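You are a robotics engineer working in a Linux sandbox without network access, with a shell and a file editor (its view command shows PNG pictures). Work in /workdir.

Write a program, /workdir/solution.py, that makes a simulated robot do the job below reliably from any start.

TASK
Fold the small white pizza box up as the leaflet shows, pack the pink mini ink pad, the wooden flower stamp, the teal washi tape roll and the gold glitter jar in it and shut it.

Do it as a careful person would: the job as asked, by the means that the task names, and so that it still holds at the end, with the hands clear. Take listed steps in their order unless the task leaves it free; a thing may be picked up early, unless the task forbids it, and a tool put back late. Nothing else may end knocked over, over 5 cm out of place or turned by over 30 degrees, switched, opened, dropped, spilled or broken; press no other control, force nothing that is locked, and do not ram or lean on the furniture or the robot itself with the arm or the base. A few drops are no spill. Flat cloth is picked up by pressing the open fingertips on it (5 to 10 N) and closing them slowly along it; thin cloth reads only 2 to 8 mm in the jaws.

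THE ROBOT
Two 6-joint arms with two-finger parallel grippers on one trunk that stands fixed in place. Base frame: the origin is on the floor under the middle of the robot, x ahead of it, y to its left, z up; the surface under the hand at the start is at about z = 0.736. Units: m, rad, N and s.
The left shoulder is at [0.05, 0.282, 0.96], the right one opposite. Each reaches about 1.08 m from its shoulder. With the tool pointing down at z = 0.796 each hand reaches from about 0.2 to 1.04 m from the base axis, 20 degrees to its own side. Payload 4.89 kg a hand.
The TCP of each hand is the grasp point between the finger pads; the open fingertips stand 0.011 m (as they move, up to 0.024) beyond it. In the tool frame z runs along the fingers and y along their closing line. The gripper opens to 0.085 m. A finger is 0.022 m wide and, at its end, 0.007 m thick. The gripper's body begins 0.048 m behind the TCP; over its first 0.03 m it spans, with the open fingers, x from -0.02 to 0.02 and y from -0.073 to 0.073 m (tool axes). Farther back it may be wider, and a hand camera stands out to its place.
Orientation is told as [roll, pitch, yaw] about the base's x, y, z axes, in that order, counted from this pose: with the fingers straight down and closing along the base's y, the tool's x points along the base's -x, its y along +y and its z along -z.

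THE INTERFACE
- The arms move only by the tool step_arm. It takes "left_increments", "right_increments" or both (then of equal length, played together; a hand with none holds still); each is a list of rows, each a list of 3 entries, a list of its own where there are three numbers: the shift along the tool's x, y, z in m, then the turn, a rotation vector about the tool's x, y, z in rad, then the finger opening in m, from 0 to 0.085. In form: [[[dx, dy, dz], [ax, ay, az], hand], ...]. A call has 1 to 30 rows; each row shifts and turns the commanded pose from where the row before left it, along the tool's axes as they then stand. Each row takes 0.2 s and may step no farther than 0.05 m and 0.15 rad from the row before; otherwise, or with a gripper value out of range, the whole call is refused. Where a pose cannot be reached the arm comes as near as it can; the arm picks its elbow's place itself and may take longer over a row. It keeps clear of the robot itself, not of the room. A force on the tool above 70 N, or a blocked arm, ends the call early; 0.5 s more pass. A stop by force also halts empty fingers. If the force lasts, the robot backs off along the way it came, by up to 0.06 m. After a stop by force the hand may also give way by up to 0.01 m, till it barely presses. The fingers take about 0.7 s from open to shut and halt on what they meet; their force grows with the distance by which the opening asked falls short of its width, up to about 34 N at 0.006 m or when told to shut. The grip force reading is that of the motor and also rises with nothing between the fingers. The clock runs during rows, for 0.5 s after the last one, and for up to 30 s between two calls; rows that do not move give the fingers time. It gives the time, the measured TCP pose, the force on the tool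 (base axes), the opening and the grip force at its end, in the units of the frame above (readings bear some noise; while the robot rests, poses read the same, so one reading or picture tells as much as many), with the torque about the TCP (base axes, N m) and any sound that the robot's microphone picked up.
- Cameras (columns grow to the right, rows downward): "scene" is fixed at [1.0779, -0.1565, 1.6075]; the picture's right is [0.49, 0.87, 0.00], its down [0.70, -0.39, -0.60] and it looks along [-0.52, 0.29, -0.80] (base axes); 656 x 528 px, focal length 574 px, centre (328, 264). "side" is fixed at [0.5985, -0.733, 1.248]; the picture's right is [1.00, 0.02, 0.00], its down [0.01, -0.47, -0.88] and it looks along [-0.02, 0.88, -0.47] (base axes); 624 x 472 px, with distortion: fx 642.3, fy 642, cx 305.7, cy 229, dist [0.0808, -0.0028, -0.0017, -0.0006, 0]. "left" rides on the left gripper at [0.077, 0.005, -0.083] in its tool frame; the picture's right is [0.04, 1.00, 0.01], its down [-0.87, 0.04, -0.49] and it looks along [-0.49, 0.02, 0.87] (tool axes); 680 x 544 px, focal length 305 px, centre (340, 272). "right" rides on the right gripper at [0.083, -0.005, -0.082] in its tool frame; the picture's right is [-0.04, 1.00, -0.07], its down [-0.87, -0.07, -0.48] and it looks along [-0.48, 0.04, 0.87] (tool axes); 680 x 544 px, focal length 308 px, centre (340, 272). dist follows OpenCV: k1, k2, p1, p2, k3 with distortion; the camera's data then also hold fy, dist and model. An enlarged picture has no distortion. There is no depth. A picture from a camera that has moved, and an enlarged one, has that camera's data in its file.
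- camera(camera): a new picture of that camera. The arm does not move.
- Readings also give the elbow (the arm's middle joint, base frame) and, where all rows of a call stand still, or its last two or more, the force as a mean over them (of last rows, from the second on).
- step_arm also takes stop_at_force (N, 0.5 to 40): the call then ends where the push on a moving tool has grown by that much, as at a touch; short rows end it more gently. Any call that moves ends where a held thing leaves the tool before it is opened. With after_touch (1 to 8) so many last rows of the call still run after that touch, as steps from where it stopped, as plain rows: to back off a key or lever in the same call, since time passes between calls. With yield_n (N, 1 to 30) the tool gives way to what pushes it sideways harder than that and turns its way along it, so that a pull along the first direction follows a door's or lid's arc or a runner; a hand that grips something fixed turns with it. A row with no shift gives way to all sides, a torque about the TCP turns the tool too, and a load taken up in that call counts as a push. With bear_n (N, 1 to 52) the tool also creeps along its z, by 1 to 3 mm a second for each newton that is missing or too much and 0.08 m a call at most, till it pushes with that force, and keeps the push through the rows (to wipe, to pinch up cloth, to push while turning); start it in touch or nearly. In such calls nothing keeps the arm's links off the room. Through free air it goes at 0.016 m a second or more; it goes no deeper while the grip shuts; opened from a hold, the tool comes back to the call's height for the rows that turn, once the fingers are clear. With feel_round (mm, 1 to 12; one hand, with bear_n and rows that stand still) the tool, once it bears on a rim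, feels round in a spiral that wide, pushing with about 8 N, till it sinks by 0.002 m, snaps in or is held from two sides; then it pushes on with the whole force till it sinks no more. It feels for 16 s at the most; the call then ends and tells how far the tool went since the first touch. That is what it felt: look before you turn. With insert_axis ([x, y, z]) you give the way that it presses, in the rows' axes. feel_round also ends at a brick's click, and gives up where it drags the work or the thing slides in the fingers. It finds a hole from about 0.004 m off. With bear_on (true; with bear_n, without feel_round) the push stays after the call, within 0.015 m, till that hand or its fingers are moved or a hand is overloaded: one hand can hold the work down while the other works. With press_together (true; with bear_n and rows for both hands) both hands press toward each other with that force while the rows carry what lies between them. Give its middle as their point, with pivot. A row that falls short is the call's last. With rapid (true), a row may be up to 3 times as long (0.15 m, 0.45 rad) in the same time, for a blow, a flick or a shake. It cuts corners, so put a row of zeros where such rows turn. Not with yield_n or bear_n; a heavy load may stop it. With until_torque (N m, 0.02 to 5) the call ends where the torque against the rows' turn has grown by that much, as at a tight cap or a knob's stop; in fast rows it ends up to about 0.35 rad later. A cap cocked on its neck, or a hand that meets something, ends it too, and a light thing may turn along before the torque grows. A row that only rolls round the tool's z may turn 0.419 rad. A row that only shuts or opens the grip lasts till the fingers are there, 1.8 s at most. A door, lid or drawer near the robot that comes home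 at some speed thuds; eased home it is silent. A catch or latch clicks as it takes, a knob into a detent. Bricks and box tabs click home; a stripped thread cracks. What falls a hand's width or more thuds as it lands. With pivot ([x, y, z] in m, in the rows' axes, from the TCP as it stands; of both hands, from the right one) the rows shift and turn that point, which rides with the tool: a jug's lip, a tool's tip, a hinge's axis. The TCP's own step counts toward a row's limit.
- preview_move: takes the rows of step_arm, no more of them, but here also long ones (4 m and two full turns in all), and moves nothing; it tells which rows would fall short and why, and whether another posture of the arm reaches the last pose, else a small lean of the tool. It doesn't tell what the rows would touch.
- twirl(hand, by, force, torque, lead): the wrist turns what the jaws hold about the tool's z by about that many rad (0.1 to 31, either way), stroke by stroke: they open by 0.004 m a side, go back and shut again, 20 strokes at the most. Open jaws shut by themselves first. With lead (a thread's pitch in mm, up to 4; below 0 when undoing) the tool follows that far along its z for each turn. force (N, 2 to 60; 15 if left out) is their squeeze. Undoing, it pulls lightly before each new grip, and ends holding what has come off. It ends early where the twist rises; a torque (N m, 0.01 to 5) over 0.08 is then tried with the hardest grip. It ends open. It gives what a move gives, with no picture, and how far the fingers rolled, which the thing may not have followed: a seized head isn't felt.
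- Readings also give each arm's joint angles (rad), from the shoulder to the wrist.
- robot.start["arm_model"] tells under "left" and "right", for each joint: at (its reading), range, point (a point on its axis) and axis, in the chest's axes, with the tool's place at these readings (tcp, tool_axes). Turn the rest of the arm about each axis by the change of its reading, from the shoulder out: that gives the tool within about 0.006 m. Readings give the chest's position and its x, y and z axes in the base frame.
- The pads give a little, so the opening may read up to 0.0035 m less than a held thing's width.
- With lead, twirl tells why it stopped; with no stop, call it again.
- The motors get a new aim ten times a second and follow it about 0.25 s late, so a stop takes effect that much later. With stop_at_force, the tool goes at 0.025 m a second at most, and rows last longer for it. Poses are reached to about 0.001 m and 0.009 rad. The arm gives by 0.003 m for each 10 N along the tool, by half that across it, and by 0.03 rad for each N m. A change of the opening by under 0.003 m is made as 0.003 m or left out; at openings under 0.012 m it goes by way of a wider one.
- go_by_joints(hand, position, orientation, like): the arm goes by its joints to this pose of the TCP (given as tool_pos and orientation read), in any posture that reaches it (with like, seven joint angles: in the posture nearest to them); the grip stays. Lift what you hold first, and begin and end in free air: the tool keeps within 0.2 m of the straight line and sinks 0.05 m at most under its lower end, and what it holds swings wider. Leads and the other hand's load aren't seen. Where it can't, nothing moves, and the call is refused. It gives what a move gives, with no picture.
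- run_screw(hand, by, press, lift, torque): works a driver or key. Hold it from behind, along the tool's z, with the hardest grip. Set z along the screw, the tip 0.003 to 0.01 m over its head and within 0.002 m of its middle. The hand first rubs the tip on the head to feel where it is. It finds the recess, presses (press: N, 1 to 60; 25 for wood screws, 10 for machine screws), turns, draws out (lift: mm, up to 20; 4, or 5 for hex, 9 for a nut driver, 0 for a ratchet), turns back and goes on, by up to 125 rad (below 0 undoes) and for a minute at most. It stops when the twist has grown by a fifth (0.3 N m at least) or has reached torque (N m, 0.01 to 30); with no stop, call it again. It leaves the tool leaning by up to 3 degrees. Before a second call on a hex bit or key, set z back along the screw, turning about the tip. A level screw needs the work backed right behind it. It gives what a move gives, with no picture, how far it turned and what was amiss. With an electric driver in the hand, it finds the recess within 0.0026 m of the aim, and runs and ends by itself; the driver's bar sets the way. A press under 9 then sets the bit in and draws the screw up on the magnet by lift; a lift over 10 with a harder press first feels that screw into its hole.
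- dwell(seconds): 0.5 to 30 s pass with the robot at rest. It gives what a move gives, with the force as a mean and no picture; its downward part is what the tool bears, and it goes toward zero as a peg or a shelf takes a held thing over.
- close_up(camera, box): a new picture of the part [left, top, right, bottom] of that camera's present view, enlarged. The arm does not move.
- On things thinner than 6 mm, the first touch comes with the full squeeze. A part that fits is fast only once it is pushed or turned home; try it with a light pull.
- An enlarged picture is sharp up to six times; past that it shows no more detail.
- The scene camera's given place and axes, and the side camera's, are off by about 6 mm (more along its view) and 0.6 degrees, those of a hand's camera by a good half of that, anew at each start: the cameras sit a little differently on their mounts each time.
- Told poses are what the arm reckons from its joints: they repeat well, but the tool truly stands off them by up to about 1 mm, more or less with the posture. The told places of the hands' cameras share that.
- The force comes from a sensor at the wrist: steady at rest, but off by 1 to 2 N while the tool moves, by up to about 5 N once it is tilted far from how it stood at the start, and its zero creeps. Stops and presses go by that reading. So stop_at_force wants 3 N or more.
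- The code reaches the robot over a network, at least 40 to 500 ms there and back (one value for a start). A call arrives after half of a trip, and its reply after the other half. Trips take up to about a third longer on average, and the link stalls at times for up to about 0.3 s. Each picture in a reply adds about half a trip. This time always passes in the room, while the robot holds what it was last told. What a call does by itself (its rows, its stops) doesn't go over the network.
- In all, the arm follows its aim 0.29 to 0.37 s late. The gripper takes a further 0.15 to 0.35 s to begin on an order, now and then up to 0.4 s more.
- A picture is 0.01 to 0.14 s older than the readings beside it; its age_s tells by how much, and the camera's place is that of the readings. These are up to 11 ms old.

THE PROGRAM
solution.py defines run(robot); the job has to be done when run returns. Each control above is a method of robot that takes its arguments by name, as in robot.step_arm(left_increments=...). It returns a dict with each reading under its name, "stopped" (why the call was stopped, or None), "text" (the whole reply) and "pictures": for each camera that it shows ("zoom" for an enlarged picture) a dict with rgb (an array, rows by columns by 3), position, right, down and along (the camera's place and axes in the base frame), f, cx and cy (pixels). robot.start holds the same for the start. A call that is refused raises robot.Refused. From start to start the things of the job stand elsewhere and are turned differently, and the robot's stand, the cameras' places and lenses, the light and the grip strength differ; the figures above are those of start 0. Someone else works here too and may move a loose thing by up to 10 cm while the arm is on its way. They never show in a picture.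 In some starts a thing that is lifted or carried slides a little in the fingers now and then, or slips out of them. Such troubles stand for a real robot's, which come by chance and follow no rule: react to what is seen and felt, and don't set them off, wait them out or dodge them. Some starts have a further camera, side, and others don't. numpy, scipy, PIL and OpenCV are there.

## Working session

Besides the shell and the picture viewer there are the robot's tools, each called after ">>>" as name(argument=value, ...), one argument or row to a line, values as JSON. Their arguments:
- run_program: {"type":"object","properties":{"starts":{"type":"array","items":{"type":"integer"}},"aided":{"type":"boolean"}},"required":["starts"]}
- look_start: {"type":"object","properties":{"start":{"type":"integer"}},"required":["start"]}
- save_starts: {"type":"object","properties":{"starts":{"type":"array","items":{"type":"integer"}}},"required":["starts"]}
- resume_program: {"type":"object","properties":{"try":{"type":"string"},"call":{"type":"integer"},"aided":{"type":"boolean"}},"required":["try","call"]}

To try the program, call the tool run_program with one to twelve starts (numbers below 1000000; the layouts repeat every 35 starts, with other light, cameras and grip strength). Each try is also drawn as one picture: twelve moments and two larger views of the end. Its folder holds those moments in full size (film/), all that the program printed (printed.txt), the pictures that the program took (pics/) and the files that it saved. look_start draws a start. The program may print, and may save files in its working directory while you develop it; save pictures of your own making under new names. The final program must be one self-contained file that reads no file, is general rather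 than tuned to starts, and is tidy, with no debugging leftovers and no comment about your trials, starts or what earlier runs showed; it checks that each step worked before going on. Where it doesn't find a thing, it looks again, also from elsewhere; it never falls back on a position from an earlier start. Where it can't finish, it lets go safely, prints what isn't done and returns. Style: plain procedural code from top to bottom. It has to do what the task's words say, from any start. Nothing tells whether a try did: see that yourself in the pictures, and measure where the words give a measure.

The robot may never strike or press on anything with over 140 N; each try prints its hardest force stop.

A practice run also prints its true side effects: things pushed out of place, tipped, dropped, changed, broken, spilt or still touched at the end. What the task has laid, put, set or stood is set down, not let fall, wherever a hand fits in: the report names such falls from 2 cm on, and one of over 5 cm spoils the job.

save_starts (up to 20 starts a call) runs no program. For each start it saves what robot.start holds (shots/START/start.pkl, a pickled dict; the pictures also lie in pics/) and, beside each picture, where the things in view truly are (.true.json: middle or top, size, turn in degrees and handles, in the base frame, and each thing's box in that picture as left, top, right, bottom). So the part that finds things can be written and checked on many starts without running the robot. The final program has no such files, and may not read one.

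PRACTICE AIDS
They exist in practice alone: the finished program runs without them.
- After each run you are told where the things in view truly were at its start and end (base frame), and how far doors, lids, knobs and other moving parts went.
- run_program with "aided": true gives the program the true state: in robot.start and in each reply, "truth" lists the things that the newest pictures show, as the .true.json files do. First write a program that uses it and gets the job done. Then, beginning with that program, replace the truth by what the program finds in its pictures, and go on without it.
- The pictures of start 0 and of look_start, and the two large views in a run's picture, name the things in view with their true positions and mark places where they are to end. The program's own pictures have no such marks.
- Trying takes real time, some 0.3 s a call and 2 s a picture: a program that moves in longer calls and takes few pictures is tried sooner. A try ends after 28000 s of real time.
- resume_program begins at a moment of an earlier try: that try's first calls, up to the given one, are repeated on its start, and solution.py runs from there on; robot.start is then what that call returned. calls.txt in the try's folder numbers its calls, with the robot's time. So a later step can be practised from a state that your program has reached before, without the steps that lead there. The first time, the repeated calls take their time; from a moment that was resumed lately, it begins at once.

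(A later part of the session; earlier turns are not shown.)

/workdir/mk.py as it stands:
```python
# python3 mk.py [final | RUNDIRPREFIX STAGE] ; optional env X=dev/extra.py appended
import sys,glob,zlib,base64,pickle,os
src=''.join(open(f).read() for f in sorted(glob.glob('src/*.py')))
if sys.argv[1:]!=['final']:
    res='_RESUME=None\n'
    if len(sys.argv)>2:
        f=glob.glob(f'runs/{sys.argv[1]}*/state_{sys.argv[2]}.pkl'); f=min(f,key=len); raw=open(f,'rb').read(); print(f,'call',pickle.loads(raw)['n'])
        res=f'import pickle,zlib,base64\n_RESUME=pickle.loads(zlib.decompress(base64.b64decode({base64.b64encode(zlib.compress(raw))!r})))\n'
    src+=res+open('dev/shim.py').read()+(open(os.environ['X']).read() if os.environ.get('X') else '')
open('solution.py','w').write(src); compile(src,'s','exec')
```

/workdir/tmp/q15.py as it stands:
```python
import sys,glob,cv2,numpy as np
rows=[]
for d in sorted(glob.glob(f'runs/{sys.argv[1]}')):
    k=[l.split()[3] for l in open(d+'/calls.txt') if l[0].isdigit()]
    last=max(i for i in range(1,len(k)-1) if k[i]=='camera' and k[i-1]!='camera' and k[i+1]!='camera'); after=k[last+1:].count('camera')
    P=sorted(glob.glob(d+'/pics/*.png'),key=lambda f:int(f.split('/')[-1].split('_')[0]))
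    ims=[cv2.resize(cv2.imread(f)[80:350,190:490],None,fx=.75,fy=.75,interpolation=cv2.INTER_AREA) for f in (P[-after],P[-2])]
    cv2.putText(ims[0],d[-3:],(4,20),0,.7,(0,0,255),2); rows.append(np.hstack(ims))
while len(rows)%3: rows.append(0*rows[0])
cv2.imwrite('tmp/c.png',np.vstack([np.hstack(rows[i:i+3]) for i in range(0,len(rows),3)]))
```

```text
truly, parts that move: small white pizza box back wall turns from 90 (shut) to 0 (open) degrees: -0 at the start, -0.8 to 90.6 on the way, 87.7 at the end; small white pizza box left back ear turns from 90 (shut) to 0 (open) degrees: 0 at the start, -22.9 to 156.6 on the way, 90.6 at the end; small white pizza box left side turns from 90 (shut) to 0 (open) degrees: 0 at the start, 0 to 144 on the way, 89 at the end; small white pizza box right back ear turns from 90 (shut) to 0 (open) degrees: 0 at the start, -24 to 153.9 on the way, 90.7 at the end; small white pizza box lid turns from 90 (shut) to 0 (open) degrees: 0 at the start, 0 to 93.3 on the way, 93.3 at the end; small white pizza box left lid wing turns from 90 (shut) to 0 (open) degrees: 0 at the start, 0 to 158.8 on the way, 95 at the end; small white pizza box right side turns from 90 (shut) to 0 (open) degrees: 0 at the start, 0 to 144.4 on the way, 89.1 at the end; small white pizza box front wall turns from 90 (shut) to 0 (open) degrees: -0 at the start, -0.1 to 90.8 on the way, 89.4 at the end
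The box is folded, packed and shut.

start 174: the program ran to its end; ended at 1200 s after 483 calls; force stops 0; side effects: none; picture: runs/075_start174/film.png
truly, at the start (base frame, m): small white pizza box middle [0.558, 0.164, 0.734], turned 11.0 degrees; pink mini ink pad middle [0.628, -0.139, 0.751], turned 106.0 degrees; small white pizza box inside top [0.557, 0.165, 0.735], turned 11.0 degrees; wooden flower stamp middle [0.561, -0.167, 0.752], turned -137.0 degrees; teal washi tape roll middle [0.635, -0.069, 0.75], turned 64.0 degrees; gold glitter jar middle [0.566, -0.047, 0.755], turned -165.0 degrees; small white pizza box back wall middle [0.538, 0.263, 0.734], turned to -0.0 degrees (shut 90.0, open 0.0); small white pizza box right side middle [0.652, 0.182, 0.734], turned to 0.0 degrees (shut 90.0, open 0.0); small white pizza box left side middle [0.463, 0.145, 0.734], turned to 0.0 degrees (shut 90.0, open 0.0); small white pizza box right back ear middle [0.632, 0.281, 0.734], turned to 0.0 degrees (shut 90.0, open 0.0); small white pizza box front wall middle [0.577, 0.064, 0.734], turned to -0.0 degrees (shut 90.0, open 0.0); small white pizza box left back ear middle [0.444, 0.244, 0.734], turned to 0.0 degrees (shut 90.0, open 0.0); small white pizza box wall top middle [0.582, 0.042, 0.734], turned to 0.0 degrees (shut 90.0, open 0.0); small white pizza box right front ear middle [0.672, 0.082, 0.734], turned to -0.0 degrees (shut 90.0, open 0.0); flowered tea towel middle [0.799, -0.461, 0.754], its own corners [[0.756, -0.317, 0.733], [0.847, -0.43, 0.735], [0.757, -0.551, 0.734], [0.817, -0.456, 0.796]], 22% lying open; small white pizza box left front ear middle [0.483, 0.045, 0.734], turned to -0.0 degrees (shut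 90.0, open 0.0)
truly, at the end (base frame, m): small white pizza box middle [0.522, 0.153, 0.734], turned -85.0 degrees; pink mini ink pad middle [0.554, 0.186, 0.747], turned 96.0 degrees; small white pizza box inside top [0.524, 0.153, 0.735], turned -85.0 degrees; wooden flower stamp middle [0.486, 0.187, 0.747], turned -85.0 degrees; teal washi tape roll middle [0.496, 0.119, 0.746], turned 19.0 degrees; gold glitter jar middle [0.561, 0.116, 0.75], turned -119.0 degrees; small white pizza box left lid wing middle [0.519, 0.223, 0.758], turned to 96.6 degrees (shut 90.0, open 0.0); small white pizza box right lid wing middle [0.532, 0.082, 0.758], turned to 93.7 degrees (shut 90.0, open 0.0); small white pizza box left side middle [0.515, 0.229, 0.754], turned to 88.9 degrees (shut 90.0, open 0.0); small white pizza box right side middle [0.529, 0.076, 0.754], turned to 88.9 degrees (shut 90.0, open 0.0); small white pizza box lid middle [0.528, 0.153, 0.772], turned to 92.7 degrees (shut 90.0, open 0.0); small white pizza box left back ear middle [0.595, 0.214, 0.754], turned to 90.6 degrees (shut 90.0, open 0.0); small white pizza box right back ear middle [0.604, 0.106, 0.754], turned to 90.6 degrees (shut 90.0, open 0.0); small white pizza box wall top middle [0.444, 0.146, 0.774], turned to 79.5 degrees (shut 90.0, open 0.0); small white pizza box left front ear middle [0.439, 0.198, 0.754], turned to 89.5 degrees (shut 90.0, open 0.0); small white pizza box right front ear middle [0.448, 0.093, 0.754], turned to 89.5 degrees (shut 90.0, open 0.0)
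truly, parts that move: small white pizza box back wall turns from 90 (shut) to 0 (open) degrees: -0 at the start, -0.8 to 90.6 on the way, 87.9 at the end; small white pizza box right side turns from 90 (shut) to 0 (open) degrees: 0 at the start, 0 to 143.8 on the way, 88.9 at the end; small white pizza box left side turns from 90 (shut) to 0 (open) degrees: 0 at the start, 0 to 144.2 on the way, 88.9 at the end; small white pizza box right back ear turns from 90 (shut) to 0 (open) degrees: 0 at the start, -22.3 to 154.6 on the way, 90.6 at the end; small white pizza box front wall turns from 90 (shut) to 0 (open) degrees: -0 at the start, -0.1 to 90.8 on the way, 89.3 at the end; small white pizza box left back ear turns from 90 (shut) to 0 (open) degrees: 0 at the start, -23.4 to 153.4 on the way, 90.6 at the end; small white pizza box wall top turns from 90 (shut) to 0 (open) degrees: 0 at the start, -0.1 to 82.3 on the way, 79.5 at the end; small white pizza box right front ear turns from 90 (shut) to 0 (open) degrees: -0 at the start, -22.3 to 152.1 on the way, 89.5 at the end
The box is folded, packed and shut.

start 175: the program ran to its end; ended at 1206 s after 442 calls; force stops 0; side effects: none; picture: runs/075_start175/film.png
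truly, at the start (base frame, m): small white pizza box middle [0.529, 0.179, 0.737], turned -103.0 degrees; pink mini ink pad middle [0.54, -0.125, 0.755], turned -128.0 degrees; small white pizza box inside top [0.531, 0.179, 0.738], turned -103.0 degrees; wooden flower stamp middle [0.573, -0.053, 0.756], turned -129.0 degrees; teal washi tape roll middle [0.61, -0.187, 0.753], turned 85.0 degrees; gold glitter jar middle [0.651, -0.105, 0.757], turned -58.0 degrees; small goods board middle [0.596, -0.11, 0.74], turned 77.0 degrees; small white pizza box left back ear middle [0.648, 0.25, 0.737], turned to 0.0 degrees (shut 90.0, open 0.0); small white pizza box left side middle [0.55, 0.273, 0.737], turned to 0.0 degrees (shut 90.0, open 0.0); small white pizza box back wall middle [0.628, 0.157, 0.737], turned to -0.0 degrees (shut 90.0, open 0.0); small white pizza box left lid wing middle [0.743, 0.219, 0.737], turned to 0.0 degrees (shut 90.0, open 0.0); small white pizza box lid middle [0.721, 0.135, 0.737], turned to 0.0 degrees (shut 90.0, open 0.0); small white pizza box left front ear middle [0.451, 0.296, 0.737], turned to 0.0 degrees (shut 90.0, open 0.0); small white pizza box right back ear middle [0.606, 0.064, 0.737], turned to 0.0 degrees (shut 90.0, open 0.0); small white pizza box front wall middle [0.43, 0.202, 0.737], turned to -0.0 degrees (shut 90.0, open 0.0); small white pizza box right side middle [0.508, 0.086, 0.737], turned to 0.0 degrees (shut 90.0, open 0.0)
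truly, at the end (base frame, m): small white pizza box middle [0.542, 0.18, 0.737], turned -83.0 degrees; pink mini ink pad middle [0.571, 0.214, 0.749], turned -171.0 degrees; small white pizza box inside top [0.543, 0.181, 0.738], turned -83.0 degrees; wooden flower stamp middle [0.506, 0.214, 0.75], turned -82.0 degrees; teal washi tape roll middle [0.516, 0.146, 0.748], turned 42.0 degrees; gold glitter jar middle [0.584, 0.144, 0.752], turned -11.0 degrees; small white pizza box right lid wing middle [0.555, 0.111, 0.759], turned to 94.2 degrees (shut 90.0, open 0.0); small white pizza box left lid wing middle [0.537, 0.251, 0.759], turned to 95.4 degrees (shut 90.0, open 0.0); small white pizza box right side middle [0.551, 0.104, 0.757], turned to 89.1 degrees (shut 90.0, open 0.0); small white pizza box left side middle [0.532, 0.257, 0.757], turned to 89.1 degrees (shut 90.0, open 0.0); small white pizza box lid middle [0.548, 0.181, 0.774], turned to 93.3 degrees (shut 90.0, open 0.0); small white pizza box right back ear middle [0.626, 0.136, 0.757], turned to 89.3 degrees (shut 90.0, open 0.0); small white pizza box left back ear middle [0.613, 0.244, 0.757], turned to 89.3 degrees (shut 90.0, open 0.0); small white pizza box wall top middle [0.464, 0.171, 0.777], turned to 76.8 degrees (shut 90.0, open 0.0); small white pizza box right front ear middle [0.47, 0.118, 0.757], turned to 89.5 degrees (shut 90.0, open 0.0); small white pizza box left front ear middle [0.457, 0.223, 0.757], turned to 89.5 degrees (shut 90.0, open 0.0)
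truly, parts that move: small white pizza box left back ear turns from 90 (shut) to 0 (open) degrees: 0 at the start, -23.9 to 152.9 on the way, 89.3 at the end; small white pizza box left side turns from 90 (shut) to 0 (open) degrees: 0 at the start, 0 to 144.4 on the way, 89.1 at the end; small white pizza box back wall turns from 90 (shut) to 0 (open) degrees: -0 at the start, -0.8 to 90.6 on the way, 88.1 at the end; small white pizza box left lid wing turns from 90 (shut) to 0 (open) degrees: 0 at the start, 0 to 159.4 on the way, 95.4 at the end; small white pizza box lid turns from 90 (shut) to 0 (open) degrees: 0 at the start, -0.2 to 93.3 on the way, 93.3 at the end; small white pizza box left front ear turns from 90 (shut) to 0 (open) degrees: 0 at the start, -23.9 to 154.1 on the way, 89.5 at the end; small white pizza box right back ear turns from 90 (shut) to 0 (open) degrees: 0 at the start, -21.5 to 152.7 on the way, 89.3 at the end; small white pizza box front wall turns from 90 (shut) to 0 (open) degrees: -0 at the start, -0.1 to 90.9 on the way, 89.4 at the end
The box is folded, packed and shut.

start 192: the program ran to its end; ended at 1271 s after 476 calls; force stops 0; side effects: none; picture: runs/075_start192/film.png
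truly, at the start (base frame, m): small white pizza box middle [0.531, 0.182, 0.739], turned -62.0 degrees; pink mini ink pad middle [0.563, -0.159, 0.755], turned -22.0 degrees; small white pizza box inside top [0.533, 0.182, 0.74], turned -62.0 degrees; wooden flower stamp middle [0.481, -0.114, 0.756], turned -25.0 degrees; teal washi tape roll middle [0.591, -0.105, 0.754], turned -162.0 degrees; gold glitter jar middle [0.544, -0.03, 0.758], turned 174.0 degrees; small white pizza box back wall middle [0.62, 0.23, 0.739], turned to -0.0 degrees (shut 90.0, open 0.0); small white pizza box right back ear middle [0.665, 0.145, 0.739], turned to 0.0 degrees (shut 90.0, open 0.0); small white pizza box left back ear middle [0.574, 0.314, 0.739], turned to 0.0 degrees (shut 90.0, open 0.0); small white pizza box lid middle [0.705, 0.276, 0.739], turned to 0.0 degrees (shut 90.0, open 0.0); small white pizza box right side middle [0.577, 0.097, 0.739], turned to 0.0 degrees (shut 90.0, open 0.0); small white pizza box right lid wing middle [0.748, 0.201, 0.739], turned to 0.0 degrees (shut 90.0, open 0.0); small white pizza box left side middle [0.485, 0.266, 0.739], turned to 0.0 degrees (shut 90.0, open 0.0); small white pizza box left lid wing middle [0.666, 0.353, 0.739], turned to 0.0 degrees (shut 90.0, open 0.0); small goods board middle [0.555, -0.1, 0.741], turned 150.0 degrees; small white pizza box front wall middle [0.442, 0.133, 0.739], turned to -0.0 degrees (shut 90.0, open 0.0)
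truly, at the end (base frame, m): small white pizza box middle [0.505, 0.153, 0.739], turned -85.0 degrees; pink mini ink pad middle [0.537, 0.184, 0.75], turned -85.0 degrees; small white pizza box inside top [0.507, 0.153, 0.74], turned -85.0 degrees; wooden flower stamp middle [0.472, 0.188, 0.752], turned -86.0 degrees; teal washi tape roll middle [0.48, 0.119, 0.75], turned 153.0 degrees; gold glitter jar middle [0.546, 0.116, 0.753], turned -141.0 degrees; small white pizza box left lid wing middle [0.504, 0.223, 0.761], turned to 94.6 degrees (shut 90.0, open 0.0); small white pizza box right lid wing middle [0.516, 0.082, 0.761], turned to 94.9 degrees (shut 90.0, open 0.0); small white pizza box left side middle [0.499, 0.229, 0.758], turned to 89.2 degrees (shut 90.0, open 0.0); small white pizza box right side middle [0.512, 0.076, 0.758], turned to 89.2 degrees (shut 90.0, open 0.0); small white pizza box lid middle [0.512, 0.153, 0.776], turned to 94.0 degrees (shut 90.0, open 0.0); small white pizza box left back ear middle [0.579, 0.214, 0.758], turned to 90.5 degrees (shut 90.0, open 0.0); small white pizza box right back ear middle [0.588, 0.105, 0.758], turned to 90.5 degrees (shut 90.0, open 0.0); small white pizza box wall top middle [0.427, 0.146, 0.778], turned to 77.9 degrees (shut 90.0, open 0.0); small white pizza box left front ear middle [0.423, 0.198, 0.758], turned to 89.5 degrees (shut 90.0, open 0.0); small white pizza box right front ear middle [0.432, 0.093, 0.758], turned to 89.5 degrees (shut 90.0, open 0.0)
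truly, parts that move: small white pizza box back wall turns from 90 (shut) to 0 (open) degrees: -0 at the start, -0.7 to 90.6 on the way, 87.6 at the end; small white pizza box right back ear turns from 90 (shut) to 0 (open) degrees: 0 at the start, -18.1 to 154.8 on the way, 90.5 at the end; small white pizza box left back ear turns from 90 (shut) to 0 (open) degrees: 0 at the start, -21.2 to 153.8 on the way, 90.5 at the end; small white pizza box lid turns from 90 (shut) to 0 (open) degrees: 0 at the start, -0.3 to 94 on the way, 94 at the end; small white pizza box right side turns from 90 (shut) to 0 (open) degrees: 0 at the start, 0 to 142.2 on the way, 89.2 at the end; small white pizza box right lid wing turns from 90 (shut) to 0 (open) degrees: 0 at the start, 0 to 158.7 on the way, 94.9 at the end; small white pizza box left side turns from 90 (shut) to 0 (open) degrees: 0 at the start, 0 to 143.4 on the way, 89.2 at the end; small white pizza box left lid wing turns from 90 (shut) to 0 (open) degrees: 0 at the start, 0 to 158.3 on the way, 94.6 at the end
The box is folded, packed and shut.

start 194: the program ran to its end; ended at 1408 s after 529 calls; force stops 0; side effects: none; picture: runs/075_start194/film.png
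truly, at the start (base frame, m): small white pizza box middle [0.662, 0.162, 0.732], turned -12.0 degrees; pink mini ink pad middle [0.77, -0.196, 0.75], turned -15.0 degrees; small white pizza box inside top [0.662, 0.163, 0.733], turned -12.0 degrees; wooden flower stamp middle [0.743, -0.122, 0.752], turned -123.0 degrees; teal washi tape roll middle [0.857, -0.147, 0.748], turned -11.0 degrees; gold glitter jar middle [0.823, -0.101, 0.753], turned -62.0 degrees; small goods board middle [0.788, -0.145, 0.734], turned 111.0 degrees; small white pizza box left side middle [0.568, 0.182, 0.732], turned to 0.0 degrees (shut 90.0, open 0.0); small white pizza box left back ear middle [0.589, 0.28, 0.732], turned to 0.0 degrees (shut 90.0, open 0.0); small white pizza box back wall middle [0.683, 0.261, 0.732], turned to -0.0 degrees (shut 90.0, open 0.0); small white pizza box left front ear middle [0.547, 0.081, 0.732], turned to -0.0 degrees (shut 90.0, open 0.0); small white pizza box front wall middle [0.641, 0.063, 0.732], turned to -0.0 degrees (shut 90.0, open 0.0); small white pizza box left lid wing middle [0.618, 0.375, 0.732], turned to 0.0 degrees (shut 90.0, open 0.0); small white pizza box wall top middle [0.636, 0.04, 0.732], turned to 0.0 degrees (shut 90.0, open 0.0); small white pizza box lid middle [0.703, 0.355, 0.732], turned to 0.0 degrees (shut 90.0, open 0.0); small white pizza box right side middle [0.756, 0.142, 0.732], turned to 0.0 degrees (shut 90.0, open 0.0)
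truly, at the end (base frame, m): small white pizza box middle [0.598, 0.181, 0.732], turned -81.0 degrees; pink mini ink pad middle [0.63, 0.213, 0.744], turned -81.0 degrees; small white pizza box inside top [0.6, 0.181, 0.733], turned -81.0 degrees; wooden flower stamp middle [0.559, 0.212, 0.747], turned -81.0 degrees; teal washi tape roll middle [0.575, 0.146, 0.743], turned -82.0 degrees; gold glitter jar middle [0.638, 0.146, 0.748], turned -14.0 degrees; small white pizza box left lid wing middle [0.591, 0.251, 0.755], turned to 95.5 degrees (shut 90.0, open 0.0); small white pizza box right lid wing middle [0.612, 0.111, 0.755], turned to 93.8 degrees (shut 90.0, open 0.0); small white pizza box left side middle [0.587, 0.257, 0.751], turned to 88.9 degrees (shut 90.0, open 0.0); small white pizza box right side middle [0.61, 0.105, 0.751], turned to 88.9 degrees (shut 90.0, open 0.0); small white pizza box lid middle [0.604, 0.182, 0.77], turned to 91.1 degrees (shut 90.0, open 0.0); small white pizza box left back ear middle [0.668, 0.246, 0.751], turned to 89.4 degrees (shut 90.0, open 0.0); small white pizza box right back ear middle [0.684, 0.138, 0.751], turned to 89.4 degrees (shut 90.0, open 0.0); small white pizza box wall top middle [0.521, 0.169, 0.771], turned to 78.1 degrees (shut 90.0, open 0.0); small white pizza box left front ear middle [0.513, 0.221, 0.752], turned to 89.5 degrees (shut 90.0, open 0.0); small white pizza box right front ear middle [0.529, 0.117, 0.752], turned to 89.5 degrees (shut 90.0, open 0.0)
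truly, parts that move: small white pizza box left side turns from 90 (shut) to 0 (open) degrees: 0 at the start, 0 to 144.7 on the way, 88.9 at the end; small white pizza box left back ear turns from 90 (shut) to 0 (open) degrees: 0 at the start, -24.7 to 154 on the way, 89.4 at the end; small white pizza box back wall turns from 90 (shut) to 0 (open) degrees: -0 at the start, -0.8 to 90.6 on the way, 89.5 at the end; small white pizza box left front ear turns from 90 (shut) to 0 (open) degrees: -0 at the start, -24.7 to 153.2 on the way, 89.5 at the end; small white pizza box front wall turns from 90 (shut) to 0 (open) degrees: -0 at the start, -0 to 90.9 on the way, 89.4 at the end; small white pizza box left lid wing turns from 90 (shut) to 0 (open) degrees: 0 at the start, 0 to 159.6 on the way, 95.5 at the end; small white pizza box wall top turns from 90 (shut) to 0 (open) degrees: 0 at the start, -1.9 to 80.3 on the way, 78.1 at the end; small white pizza box lid turns from 90 (shut) to 0 (open) degrees: 0 at the start, 0 to 91.1 on the way, 91.1 at the end
The box is folded, packed and shut.
```

```bash
cd /workdir && python3 tmp/q15.py '075_*' && cp tmp/c.png tmp/f1.png; python3 tmp/q16.py 075; python3 tmp/q17.py 075; cp tmp/c.png tmp/f2.png; ls runs/075_start169; grep -n -i "force\b\|70 N\|stopped\|thud" runs/075_start169/calls.txt | head -20; cat tmp/q16.py tmp/q17.py
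```

```text
075_start166 4 [344, 364, 384, 403] 445
075_start167 4 [423, 442, 461, 480] 531
075_start168 4 [408, 430, 449, 469] 511
075_start169 4 [400, 419, 439, 458] 502
075_start170 4 [335, 355, 374, 394] 437
075_start171 5 [399, 419, 438, 458, 474] 527
075_start172 4 [373, 393, 412, 432] 485
075_start173 4 [335, 355, 374, 393] 435
075_start174 4 [380, 399, 420, 440] 483
075_start175 4 [342, 361, 380, 399] 442
075_start192 7 [348, 367, 386, 406, 425, 429, 433] 476
075_start194 10 [363, 380, 384, 400, 418, 422, 442, 461, 481, 485] 529
075_start171 458 [10.2, 2.2, 2.6, 2.4, 1.9, 2.9, 1.0, 5.5, 1.2, 0.2, 0.4, 8.9]
075_start194 363 [12.5, 2.3, 2.5, 2.5, 2.1, 1.8, 2.3, 1.0, 3.5, 1.2, 0.2, 0.4]
075_start194 384 [13.3, 2.2, 2.5, 2.9, 2.3, 1.6, 3.3, 1.2, 0.3, 0.3, 9.6, 6.9]
075_start194 400 [12.9, 2.3, 2.5, 2.4, 2.1, 4.1, 2.2, 1.1, 4.2, 1.3, 0.2, 0.4]
calls.txt
film
film.png
pics
printed.txt
solution.py
import sys,glob
# number of single (right-hand) looks at things: 4 = no second try
for d in sorted(glob.glob(f'runs/{sys.argv[1]}_*')):
    C=[l.split() for l in open(d+'/calls.txt') if l[0].isdigit()]; k=[c[3] for c in C]
    one=[int(C[i][0]) for i in range(1,len(k)-1) if k[i]=='camera' and k[i-1]!='camera' and k[i+1]!='camera']
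    print(d[5:],len(one),one,len(k))
import sys,glob,cv2,numpy as np
rows=[]
for d in [x for a in sys.argv[1:] for x in sorted(glob.glob(f'runs/{a}_*'))]:
    C=[l.split() for l in open(d+'/calls.txt') if l[0].isdigit()]; k=[c[3] for c in C]
    one=[i for i in range(1,len(k)-1) if k[i]=='camera' and k[i-1]!='camera' and k[i+1]!='camera']
    if len(one)<=4: continue
    P=sorted(glob.glob(d+'/pics/*.png'),key=lambda f:int(f.split('/')[-1].split('_')[0]))
    short=[a for a,b in zip(one,one[1:]) if 8<b-a<19]
    for a in short: print(d[5:],C[a][0],[round(float(C[j+1][1])-float(C[j][1]),1) for j in range(a,a+12)])
    s=one.index(short[0]) if short else 0
    ims=[cv2.resize(cv2.imread(P[-k[i:].count('camera')])[150:544,120:560],None,fx=.5,fy=.5,interpolation=cv2.INTER_AREA) for i in one[s:s+2]]
    cv2.putText(ims[0],d[-3:],(4,20),0,.7,(0,0,255),2); rows.append(np.hstack(ims))
while len(rows)%3: rows.append(0*rows[0])
cv2.imwrite('tmp/c.png',np.vstack([np.hstack(rows[i:i+3]) for i in range(0,len(rows),3)]))
```

View /workdir/tmp/f1.png

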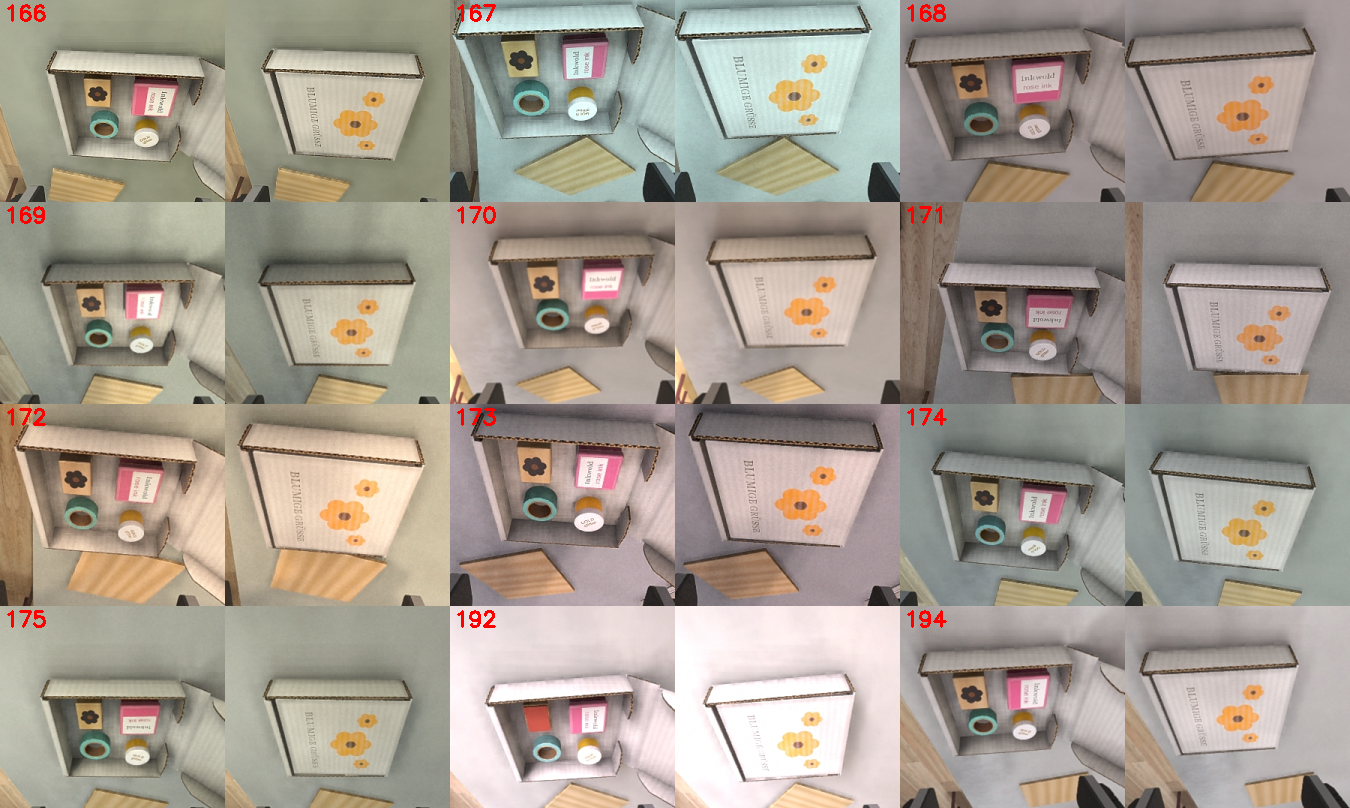

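View /workdir/runs/075_start169/film.png

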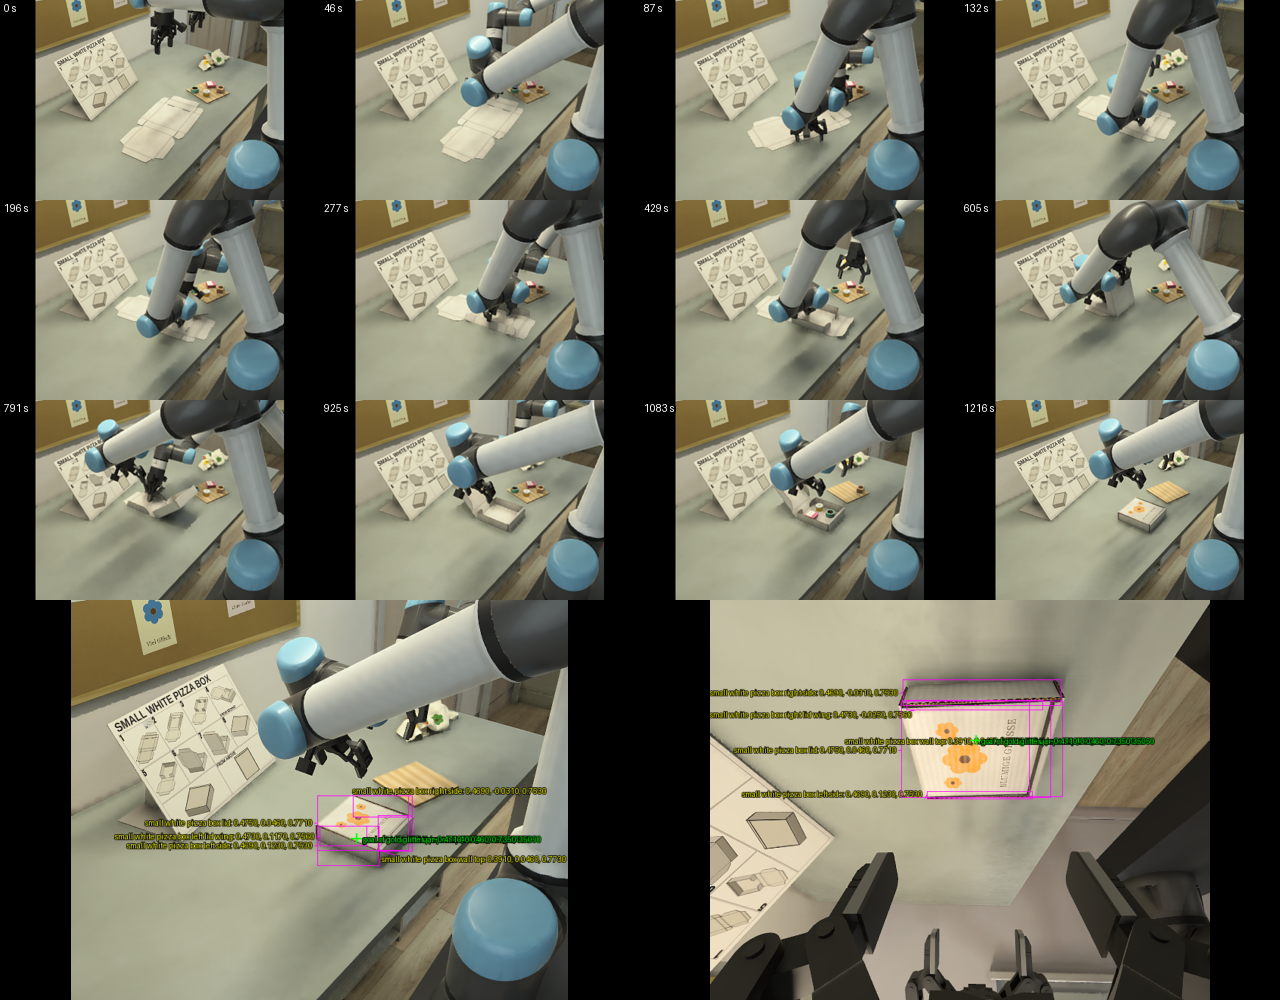

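```bash
cd /workdir && cat > tmp/q18.py <<'EOF'
import sys,glob,cv2,numpy as np
ims=[]
for d in sys.argv[1:]:
    d='runs/'+d
    C=[l.split() for l in open(d+'/calls.txt') if l[0].isdigit()]; k=[c[3] for c in C]
    one=[i for i in range(1,len(k)-1) if k[i]=='camera' and k[i-1]!='camera' and k[i+1]!='camera']
    P=sorted(glob.glob(d+'/pics/*.png'),key=lambda f:int(f.split('/')[-1].split('_')[0]))
    for i in one:
        im=cv2.resize(cv2.imread(P[-k[i:].count('camera')])[0:400,90:590],None,fx=.55,fy=.55,interpolation=cv2.INTER_AREA)
        cv2.putText(im,d[-3:]+' c'+C[i][0],(4,20),0,.6,(0,0,255),2); ims.append(im)
while len(ims)%5: ims.append(0*ims[0])
cv2.imwrite('tmp/c.png',np.vstack([np.hstack(ims[i:i+5]) for i in range(0,len(ims),5)]))
EOF
python3 tmp/q18.py 075_start171 075_start194 075_start192; head -5 runs/075_start169/calls.txt; awk '{print NF}' runs/075_start169/calls.txt | sort | uniq -c; cat runs/075_start169/printed.txt; cat runs/075_start194/printed.txt
```

```text
1 3.0 s step_arm
2 4.1 s dwell
3 4.2 s camera
4 4.4 s camera
5 7.0 s step_arm
    502 4
The box is folded, packed and shut.
The box is folded, packed and shut.
```

View /workdir/tmp/c.png

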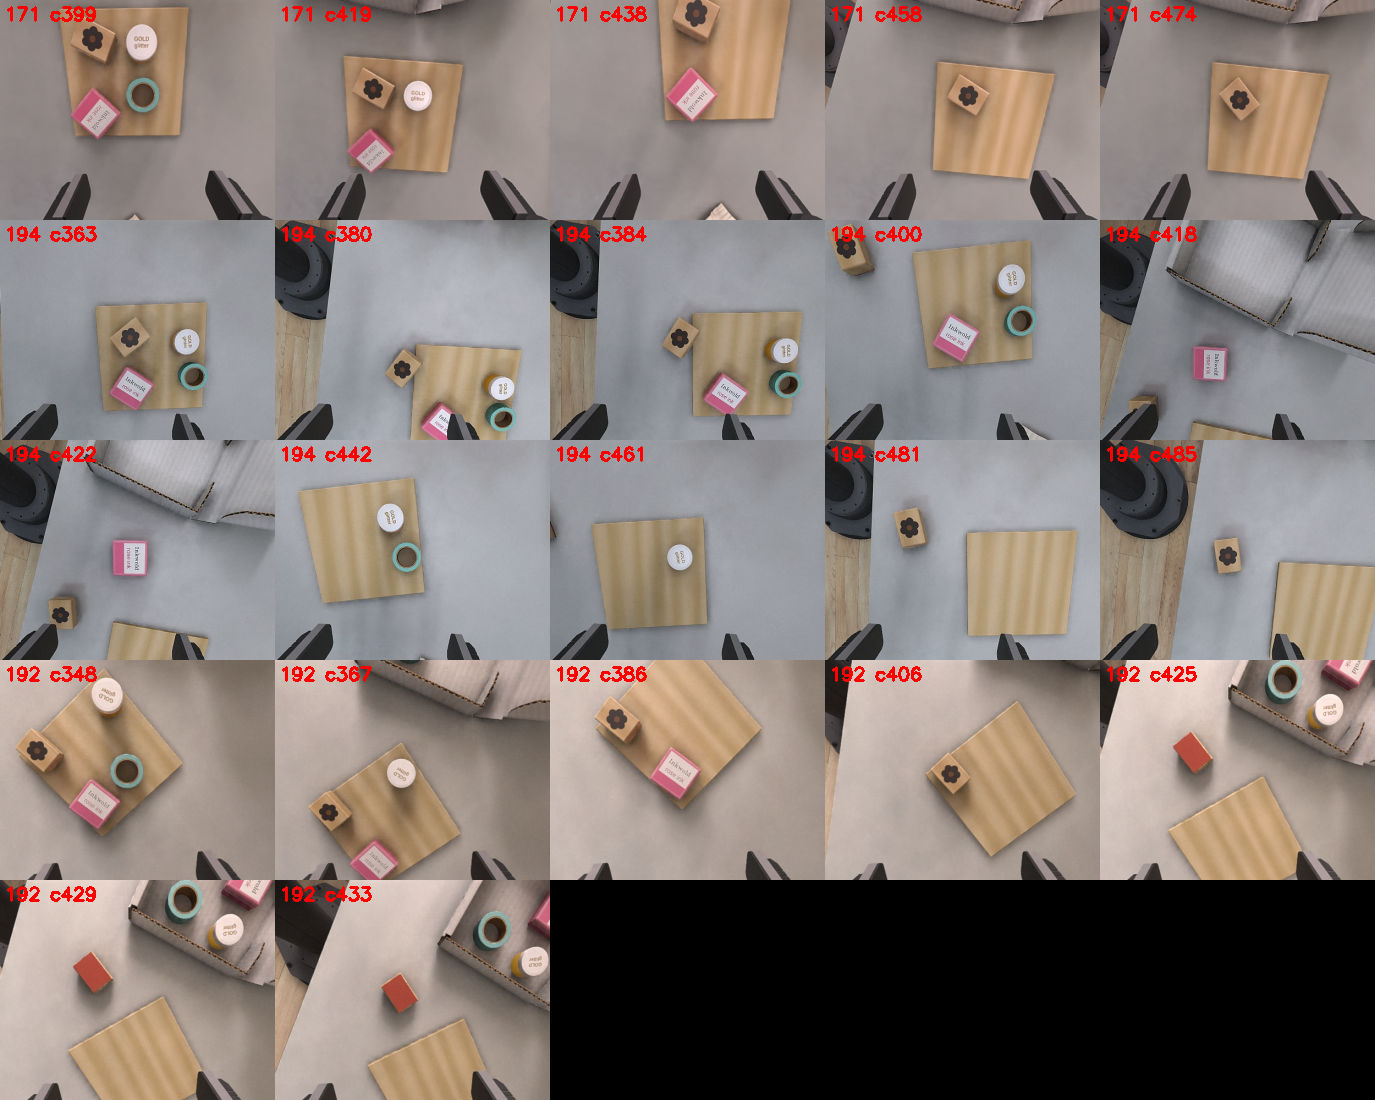

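```bash
cd /workdir && cp solution.py tmp/final_075.py && python3 mk.py && md5sum solution.py && cat lg.sh tr.sh
```

```text
8097274b7f5e1c52eb3ce266798b9173  solution.py
#!/bin/bash
# lg.sh run [from-stage]
for d in runs/$1*; do echo "## $d"; sed -n "/== stage ${2:-1} /,\$p" $d/log.txt | grep -v 'held thing' | sed 's/np.float64//g;s/array//g;s/  */ /g' | cut -c1-${W:-170}; done
#!/bin/bash
# tr.sh run from to [keep-regex]
awk -v a=$2 -v b=$3 '$1>=a && $1<=b' runs/$1*/trace.txt | python3 -c "
import sys,re
keep='${4:-BW|LID|FLAP}'
for l in sys.stdin:
    l=re.sub(r' ([A-Z]+)-?\d+(?= )',lambda m: m.group(0) if re.fullmatch(keep,m.group(1)) else '',l)
    l=re.sub(r'(-?\d+\.\d*)',lambda m:str(round(float(m.group(1)))) if '$FINE'=='' else m.group(1),l)
    print(re.sub(r' +',' ',l).replace('[ ','[').replace(' ]',']').replace(' t0','').strip())"
```

>>> run_program(
  starts=[169,192,194],
  aided=true,
)

```text
start 169: the program ran to its end; ended at 1206 s after 479 calls; force stops 0; side effects: none; picture: runs/076_start169/film.png
truly, at the start (base frame, m): small white pizza box middle [0.516, 0.068, 0.733], turned 4.0 degrees; pink mini ink pad middle [0.481, -0.273, 0.75], turned -49.0 degrees; small white pizza box inside top [0.516, 0.07, 0.735], turned 4.0 degrees; wooden flower stamp middle [0.416, -0.254, 0.752], turned 100.0 degrees; teal washi tape roll middle [0.526, -0.176, 0.751], turned 114.0 degrees; gold glitter jar middle [0.458, -0.176, 0.754], turned -73.0 degrees; flowered tea towel middle [0.606, -0.571, 0.753], its own corners [[0.598, -0.421, 0.733], [0.661, -0.551, 0.734], [0.545, -0.648, 0.733], [0.625, -0.57, 0.795]], 22% lying open; small white pizza box right side middle [0.612, 0.076, 0.733], turned to 0.0 degrees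 (shut 90.0, open 0.0); small white pizza box front wall middle [0.523, -0.033, 0.733], turned to -0.0 degrees (shut 90.0, open 0.0); small white pizza box back wall middle [0.508, 0.169, 0.733], turned to -0.0 degrees (shut 90.0, open 0.0); small white pizza box right front ear middle [0.619, -0.027, 0.733], turned to -0.0 degrees (shut 90.0, open 0.0); small white pizza box right back ear middle [0.604, 0.176, 0.733], turned to 0.0 degrees (shut 90.0, open 0.0); small white pizza box wall top middle [0.525, -0.055, 0.733], turned to 0.0 degrees (shut 90.0, open 0.0); small white pizza box left side middle [0.42, 0.061, 0.733], turned to 0.0 degrees (shut 90.0, open 0.0); small white pizza box inner wall middle [0.527, -0.078, 0.733], turned to 0.0 degrees (shut 90.0, open 0.0); small white pizza box left front ear middle [0.428, -0.041, 0.733], turned to -0.0 degrees (shut 90.0, open 0.0)
truly, at the end (base frame, m): small white pizza box middle [0.482, 0.075, 0.733], turned -84.0 degrees; pink mini ink pad middle [0.512, 0.108, 0.745], turned -83.0 degrees; small white pizza box inside top [0.483, 0.075, 0.735], turned -84.0 degrees; wooden flower stamp middle [0.445, 0.109, 0.747], turned 96.0 degrees; teal washi tape roll middle [0.453, 0.042, 0.745], turned 70.0 degrees; gold glitter jar middle [0.521, 0.04, 0.748], turned -26.0 degrees; small white pizza box left lid wing middle [0.478, 0.146, 0.756], turned to 95.3 degrees (shut 90.0, open 0.0); small white pizza box right lid wing middle [0.494, 0.006, 0.756], turned to 97.5 degrees (shut 90.0, open 0.0); small white pizza box left side middle [0.473, 0.152, 0.753], turned to 89.1 degrees (shut 90.0, open 0.0); small white pizza box right side middle [0.49, -0.001, 0.753], turned to 89.1 degrees (shut 90.0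, open 0.0); small white pizza box lid middle [0.488, 0.076, 0.77], turned to 93.7 degrees (shut 90.0, open 0.0); small white pizza box left back ear middle [0.553, 0.138, 0.753], turned to 90.6 degrees (shut 90.0, open 0.0); small white pizza box right back ear middle [0.565, 0.03, 0.753], turned to 90.6 degrees (shut 90.0, open 0.0); small white pizza box wall top middle [0.404, 0.066, 0.773], turned to 78.7 degrees (shut 90.0, open 0.0); small white pizza box right front ear middle [0.41, 0.014, 0.753], turned to 89.5 degrees (shut 90.0, open 0.0); small white pizza box left front ear middle [0.398, 0.119, 0.753], turned to 89.5 degrees (shut 90.0, open 0.0)
truly, parts that move: small white pizza box right side turns from 90 (shut) to 0 (open) degrees: 0 at the start, 0 to 144.3 on the way, 89.1 at the end; small white pizza box front wall turns from 90 (shut) to 0 (open) degrees: -0 at the start, -0.1 to 90.9 on the way, 89.4 at the end; small white pizza box back wall turns from 90 (shut) to 0 (open) degrees: -0 at the start, -0.8 to 90.6 on the way, 87.6 at the end; small white pizza box right front ear turns from 90 (shut) to 0 (open) degrees: -0 at the start, -23.8 to 151.8 on the way, 89.5 at the end; small white pizza box right back ear turns from 90 (shut) to 0 (open) degrees: 0 at the start, -23.8 to 153.7 on the way, 90.6 at the end; small white pizza box wall top turns from 90 (shut) to 0 (open) degrees: 0 at the start, -0.1 to 81.9 on the way, 78.7 at the end; small white pizza box left side turns from 90 (shut) to 0 (open) degrees: 0 at the start, 0 to 144.4 on the way, 89.1 at the end; small white pizza box inner wall turns from 90 (shut) to 0 (open) degrees: 0 at the start, 0 to 125.7 on the way, 100 at the end
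The box is folded, packed and shut.

start 192: the program ran to its end; ended at 1158 s after 448 calls; force stops 0; side effects: none; picture: runs/076_start192/film.png
truly, at the start (base frame, m): small white pizza box middle [0.531, 0.182, 0.739], turned -62.0 degrees; pink mini ink pad middle [0.563, -0.159, 0.755], turned -22.0 degrees; small white pizza box inside top [0.533, 0.182, 0.74], turned -62.0 degrees; wooden flower stamp middle [0.481, -0.114, 0.756], turned -25.0 degrees; teal washi tape roll middle [0.591, -0.105, 0.754], turned -162.0 degrees; gold glitter jar middle [0.544, -0.03, 0.758], turned 174.0 degrees; small white pizza box back wall middle [0.62, 0.23, 0.739], turned to -0.0 degrees (shut 90.0, open 0.0); small white pizza box right back ear middle [0.665, 0.145, 0.739], turned to 0.0 degrees (shut 90.0, open 0.0); small white pizza box left back ear middle [0.574, 0.314, 0.739], turned to 0.0 degrees (shut 90.0, open 0.0); small white pizza box lid middle [0.705, 0.276, 0.739], turned to 0.0 degrees (shut 90.0, open 0.0); small white pizza box right side middle [0.577, 0.097, 0.739], turned to 0.0 degrees (shut 90.0, open 0.0); small white pizza box right lid wing middle [0.748, 0.201, 0.739], turned to 0.0 degrees (shut 90.0, open 0.0); small white pizza box left side middle [0.485, 0.266, 0.739], turned to 0.0 degrees (shut 90.0, open 0.0); small white pizza box left lid wing middle [0.666, 0.353, 0.739], turned to 0.0 degrees (shut 90.0, open 0.0); small goods board middle [0.555, -0.1, 0.741], turned 150.0 degrees; small white pizza box front wall middle [0.442, 0.133, 0.739], turned to -0.0 degrees (shut 90.0, open 0.0)
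truly, at the end (base frame, m): small white pizza box middle [0.494, 0.18, 0.739], turned -81.0 degrees; pink mini ink pad middle [0.525, 0.214, 0.75], turned -80.0 degrees; small white pizza box inside top [0.496, 0.18, 0.74], turned -81.0 degrees; wooden flower stamp middle [0.457, 0.213, 0.752], turned 99.0 degrees; teal washi tape roll middle [0.473, 0.144, 0.75], turned 158.0 degrees; gold glitter jar middle [0.537, 0.147, 0.753], turned -136.0 degrees; small white pizza box right lid wing middle [0.51, 0.111, 0.762], turned to 95.9 degrees (shut 90.0, open 0.0); small white pizza box left lid wing middle [0.487, 0.25, 0.762], turned to 96.0 degrees (shut 90.0, open 0.0); small white pizza box right side middle [0.507, 0.104, 0.758], turned to 89.0 degrees (shut 90.0, open 0.0); small white pizza box left side middle [0.482, 0.256, 0.758], turned to 89.0 degrees (shut 90.0, open 0.0); small white pizza box lid middle [0.501, 0.181, 0.776], turned to 93.1 degrees (shut 90.0, open 0.0); small white pizza box left back ear middle [0.562, 0.246, 0.758], turned to 90.9 degrees (shut 90.0, open 0.0); small white pizza box right back ear middle [0.58, 0.139, 0.758], turned to 90.9 degrees (shut 90.0, open 0.0); small white pizza box wall top middle [0.417, 0.167, 0.778], turned to 77.7 degrees (shut 90.0, open 0.0); small white pizza box right front ear middle [0.426, 0.115, 0.758], turned to 89.5 degrees (shut 90.0, open 0.0); small white pizza box left front ear middle [0.408, 0.219, 0.758], turned to 89.5 degrees (shut 90.0, open 0.0)
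truly, parts that move: small white pizza box back wall turns from 90 (shut) to 0 (open) degrees: -0 at the start, -1 to 90.6 on the way, 87.8 at the end; small white pizza box right back ear turns from 90 (shut) to 0 (open) degrees: 0 at the start, -17.5 to 154.7 on the way, 90.9 at the end; small white pizza box left back ear turns from 90 (shut) to 0 (open) degrees: 0 at the start, -22.9 to 154.4 on the way, 90.9 at the end; small white pizza box lid turns from 90 (shut) to 0 (open) degrees: 0 at the start, -0.1 to 93.1 on the way, 93.1 at the end; small white pizza box right side turns from 90 (shut) to 0 (open) degrees: 0 at the start, 0 to 142 on the way, 89 at the end; small white pizza box right lid wing turns from 90 (shut) to 0 (open) degrees: 0 at the start, 0 to 160.7 on the way, 95.9 at the end; small white pizza box left side turns from 90 (shut) to 0 (open) degrees: 0 at the start, 0 to 144 on the way, 89 at the end; small white pizza box left lid wing turns from 90 (shut) to 0 (open) degrees: 0 at the start, 0 to 160.9 on the way, 96 at the end
The box is folded, packed and shut.

start 194: the program ran to its end; ended at 1280 s after 486 calls; force stops 0; side effects: none; picture: runs/076_start194/film.png
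truly, at the start (base frame, m): small white pizza box middle [0.662, 0.162, 0.732], turned -12.0 degrees; pink mini ink pad middle [0.77, -0.196, 0.75], turned -15.0 degrees; small white pizza box inside top [0.662, 0.163, 0.733], turned -12.0 degrees; wooden flower stamp middle [0.743, -0.122, 0.752], turned -123.0 degrees; teal washi tape roll middle [0.857, -0.147, 0.748], turned -11.0 degrees; gold glitter jar middle [0.823, -0.101, 0.753], turned -62.0 degrees; small goods board middle [0.788, -0.145, 0.734], turned 111.0 degrees; small white pizza box left side middle [0.568, 0.182, 0.732], turned to 0.0 degrees (shut 90.0, open 0.0); small white pizza box left back ear middle [0.589, 0.28, 0.732], turned to 0.0 degrees (shut 90.0, open 0.0); small white pizza box back wall middle [0.683, 0.261, 0.732], turned to -0.0 degrees (shut 90.0, open 0.0); small white pizza box left front ear middle [0.547, 0.081, 0.732], turned to -0.0 degrees (shut 90.0, open 0.0); small white pizza box front wall middle [0.641, 0.063, 0.732], turned to -0.0 degrees (shut 90.0, open 0.0); small white pizza box left lid wing middle [0.618, 0.375, 0.732], turned to 0.0 degrees (shut 90.0, open 0.0); small white pizza box wall top middle [0.636, 0.04, 0.732], turned to 0.0 degrees (shut 90.0, open 0.0); small white pizza box lid middle [0.703, 0.355, 0.732], turned to 0.0 degrees (shut 90.0, open 0.0); small white pizza box right side middle [0.756, 0.142, 0.732], turned to 0.0 degrees (shut 90.0, open 0.0)
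truly, at the end (base frame, m): small white pizza box middle [0.597, 0.178, 0.732], turned -81.0 degrees; pink mini ink pad middle [0.627, 0.21, 0.744], turned -81.0 degrees; small white pizza box inside top [0.599, 0.178, 0.733], turned -81.0 degrees; wooden flower stamp middle [0.56, 0.21, 0.747], turned -81.0 degrees; teal washi tape roll middle [0.572, 0.143, 0.743], turned -82.0 degrees; gold glitter jar middle [0.638, 0.145, 0.748], turned -14.0 degrees; small white pizza box left lid wing middle [0.59, 0.248, 0.754], turned to 97.0 degrees (shut 90.0, open 0.0); small white pizza box right lid wing middle [0.612, 0.108, 0.754], turned to 94.2 degrees (shut 90.0, open 0.0); small white pizza box left side middle [0.585, 0.254, 0.751], turned to 89.2 degrees (shut 90.0, open 0.0); small white pizza box right side middle [0.608, 0.102, 0.751], turned to 89.2 degrees (shut 90.0, open 0.0); small white pizza box lid middle [0.603, 0.179, 0.768], turned to 93.6 degrees (shut 90.0, open 0.0); small white pizza box left back ear middle [0.666, 0.243, 0.751], turned to 89.3 degrees (shut 90.0, open 0.0); small white pizza box right back ear middle [0.682, 0.136, 0.751], turned to 89.6 degrees (shut 90.0, open 0.0); small white pizza box wall top middle [0.519, 0.166, 0.771], turned to 78.8 degrees (shut 90.0, open 0.0); small white pizza box left front ear middle [0.511, 0.218, 0.751], turned to 89.5 degrees (shut 90.0, open 0.0); small white pizza box right front ear middle [0.527, 0.114, 0.751], turned to 89.5 degrees (shut 90.0, open 0.0)
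truly, parts that move: small white pizza box left side turns from 90 (shut) to 0 (open) degrees: 0 at the start, 0 to 144.9 on the way, 89.2 at the end; small white pizza box left back ear turns from 90 (shut) to 0 (open) degrees: 0 at the start, -25.3 to 155.5 on the way, 89.3 at the end; small white pizza box back wall turns from 90 (shut) to 0 (open) degrees: -0 at the start, -0.1 to 90.6 on the way, 88.1 at the end; small white pizza box left front ear turns from 90 (shut) to 0 (open) degrees: -0 at the start, -25.4 to 154.2 on the way, 89.5 at the end; small white pizza box front wall turns from 90 (shut) to 0 (open) degrees: -0 at the start, -0 to 91.1 on the way, 89.4 at the end; small white pizza box left lid wing turns from 90 (shut) to 0 (open) degrees: 0 at the start, 0 to 162.2 on the way, 97 at the end; small white pizza box wall top turns from 90 (shut) to 0 (open) degrees: 0 at the start, -1.3 to 81 on the way, 78.8 at the end; small white pizza box lid turns from 90 (shut) to 0 (open) degrees: 0 at the start, 0 to 93.6 on the way, 93.6 at the end
The box is folded, packed and shut.
```

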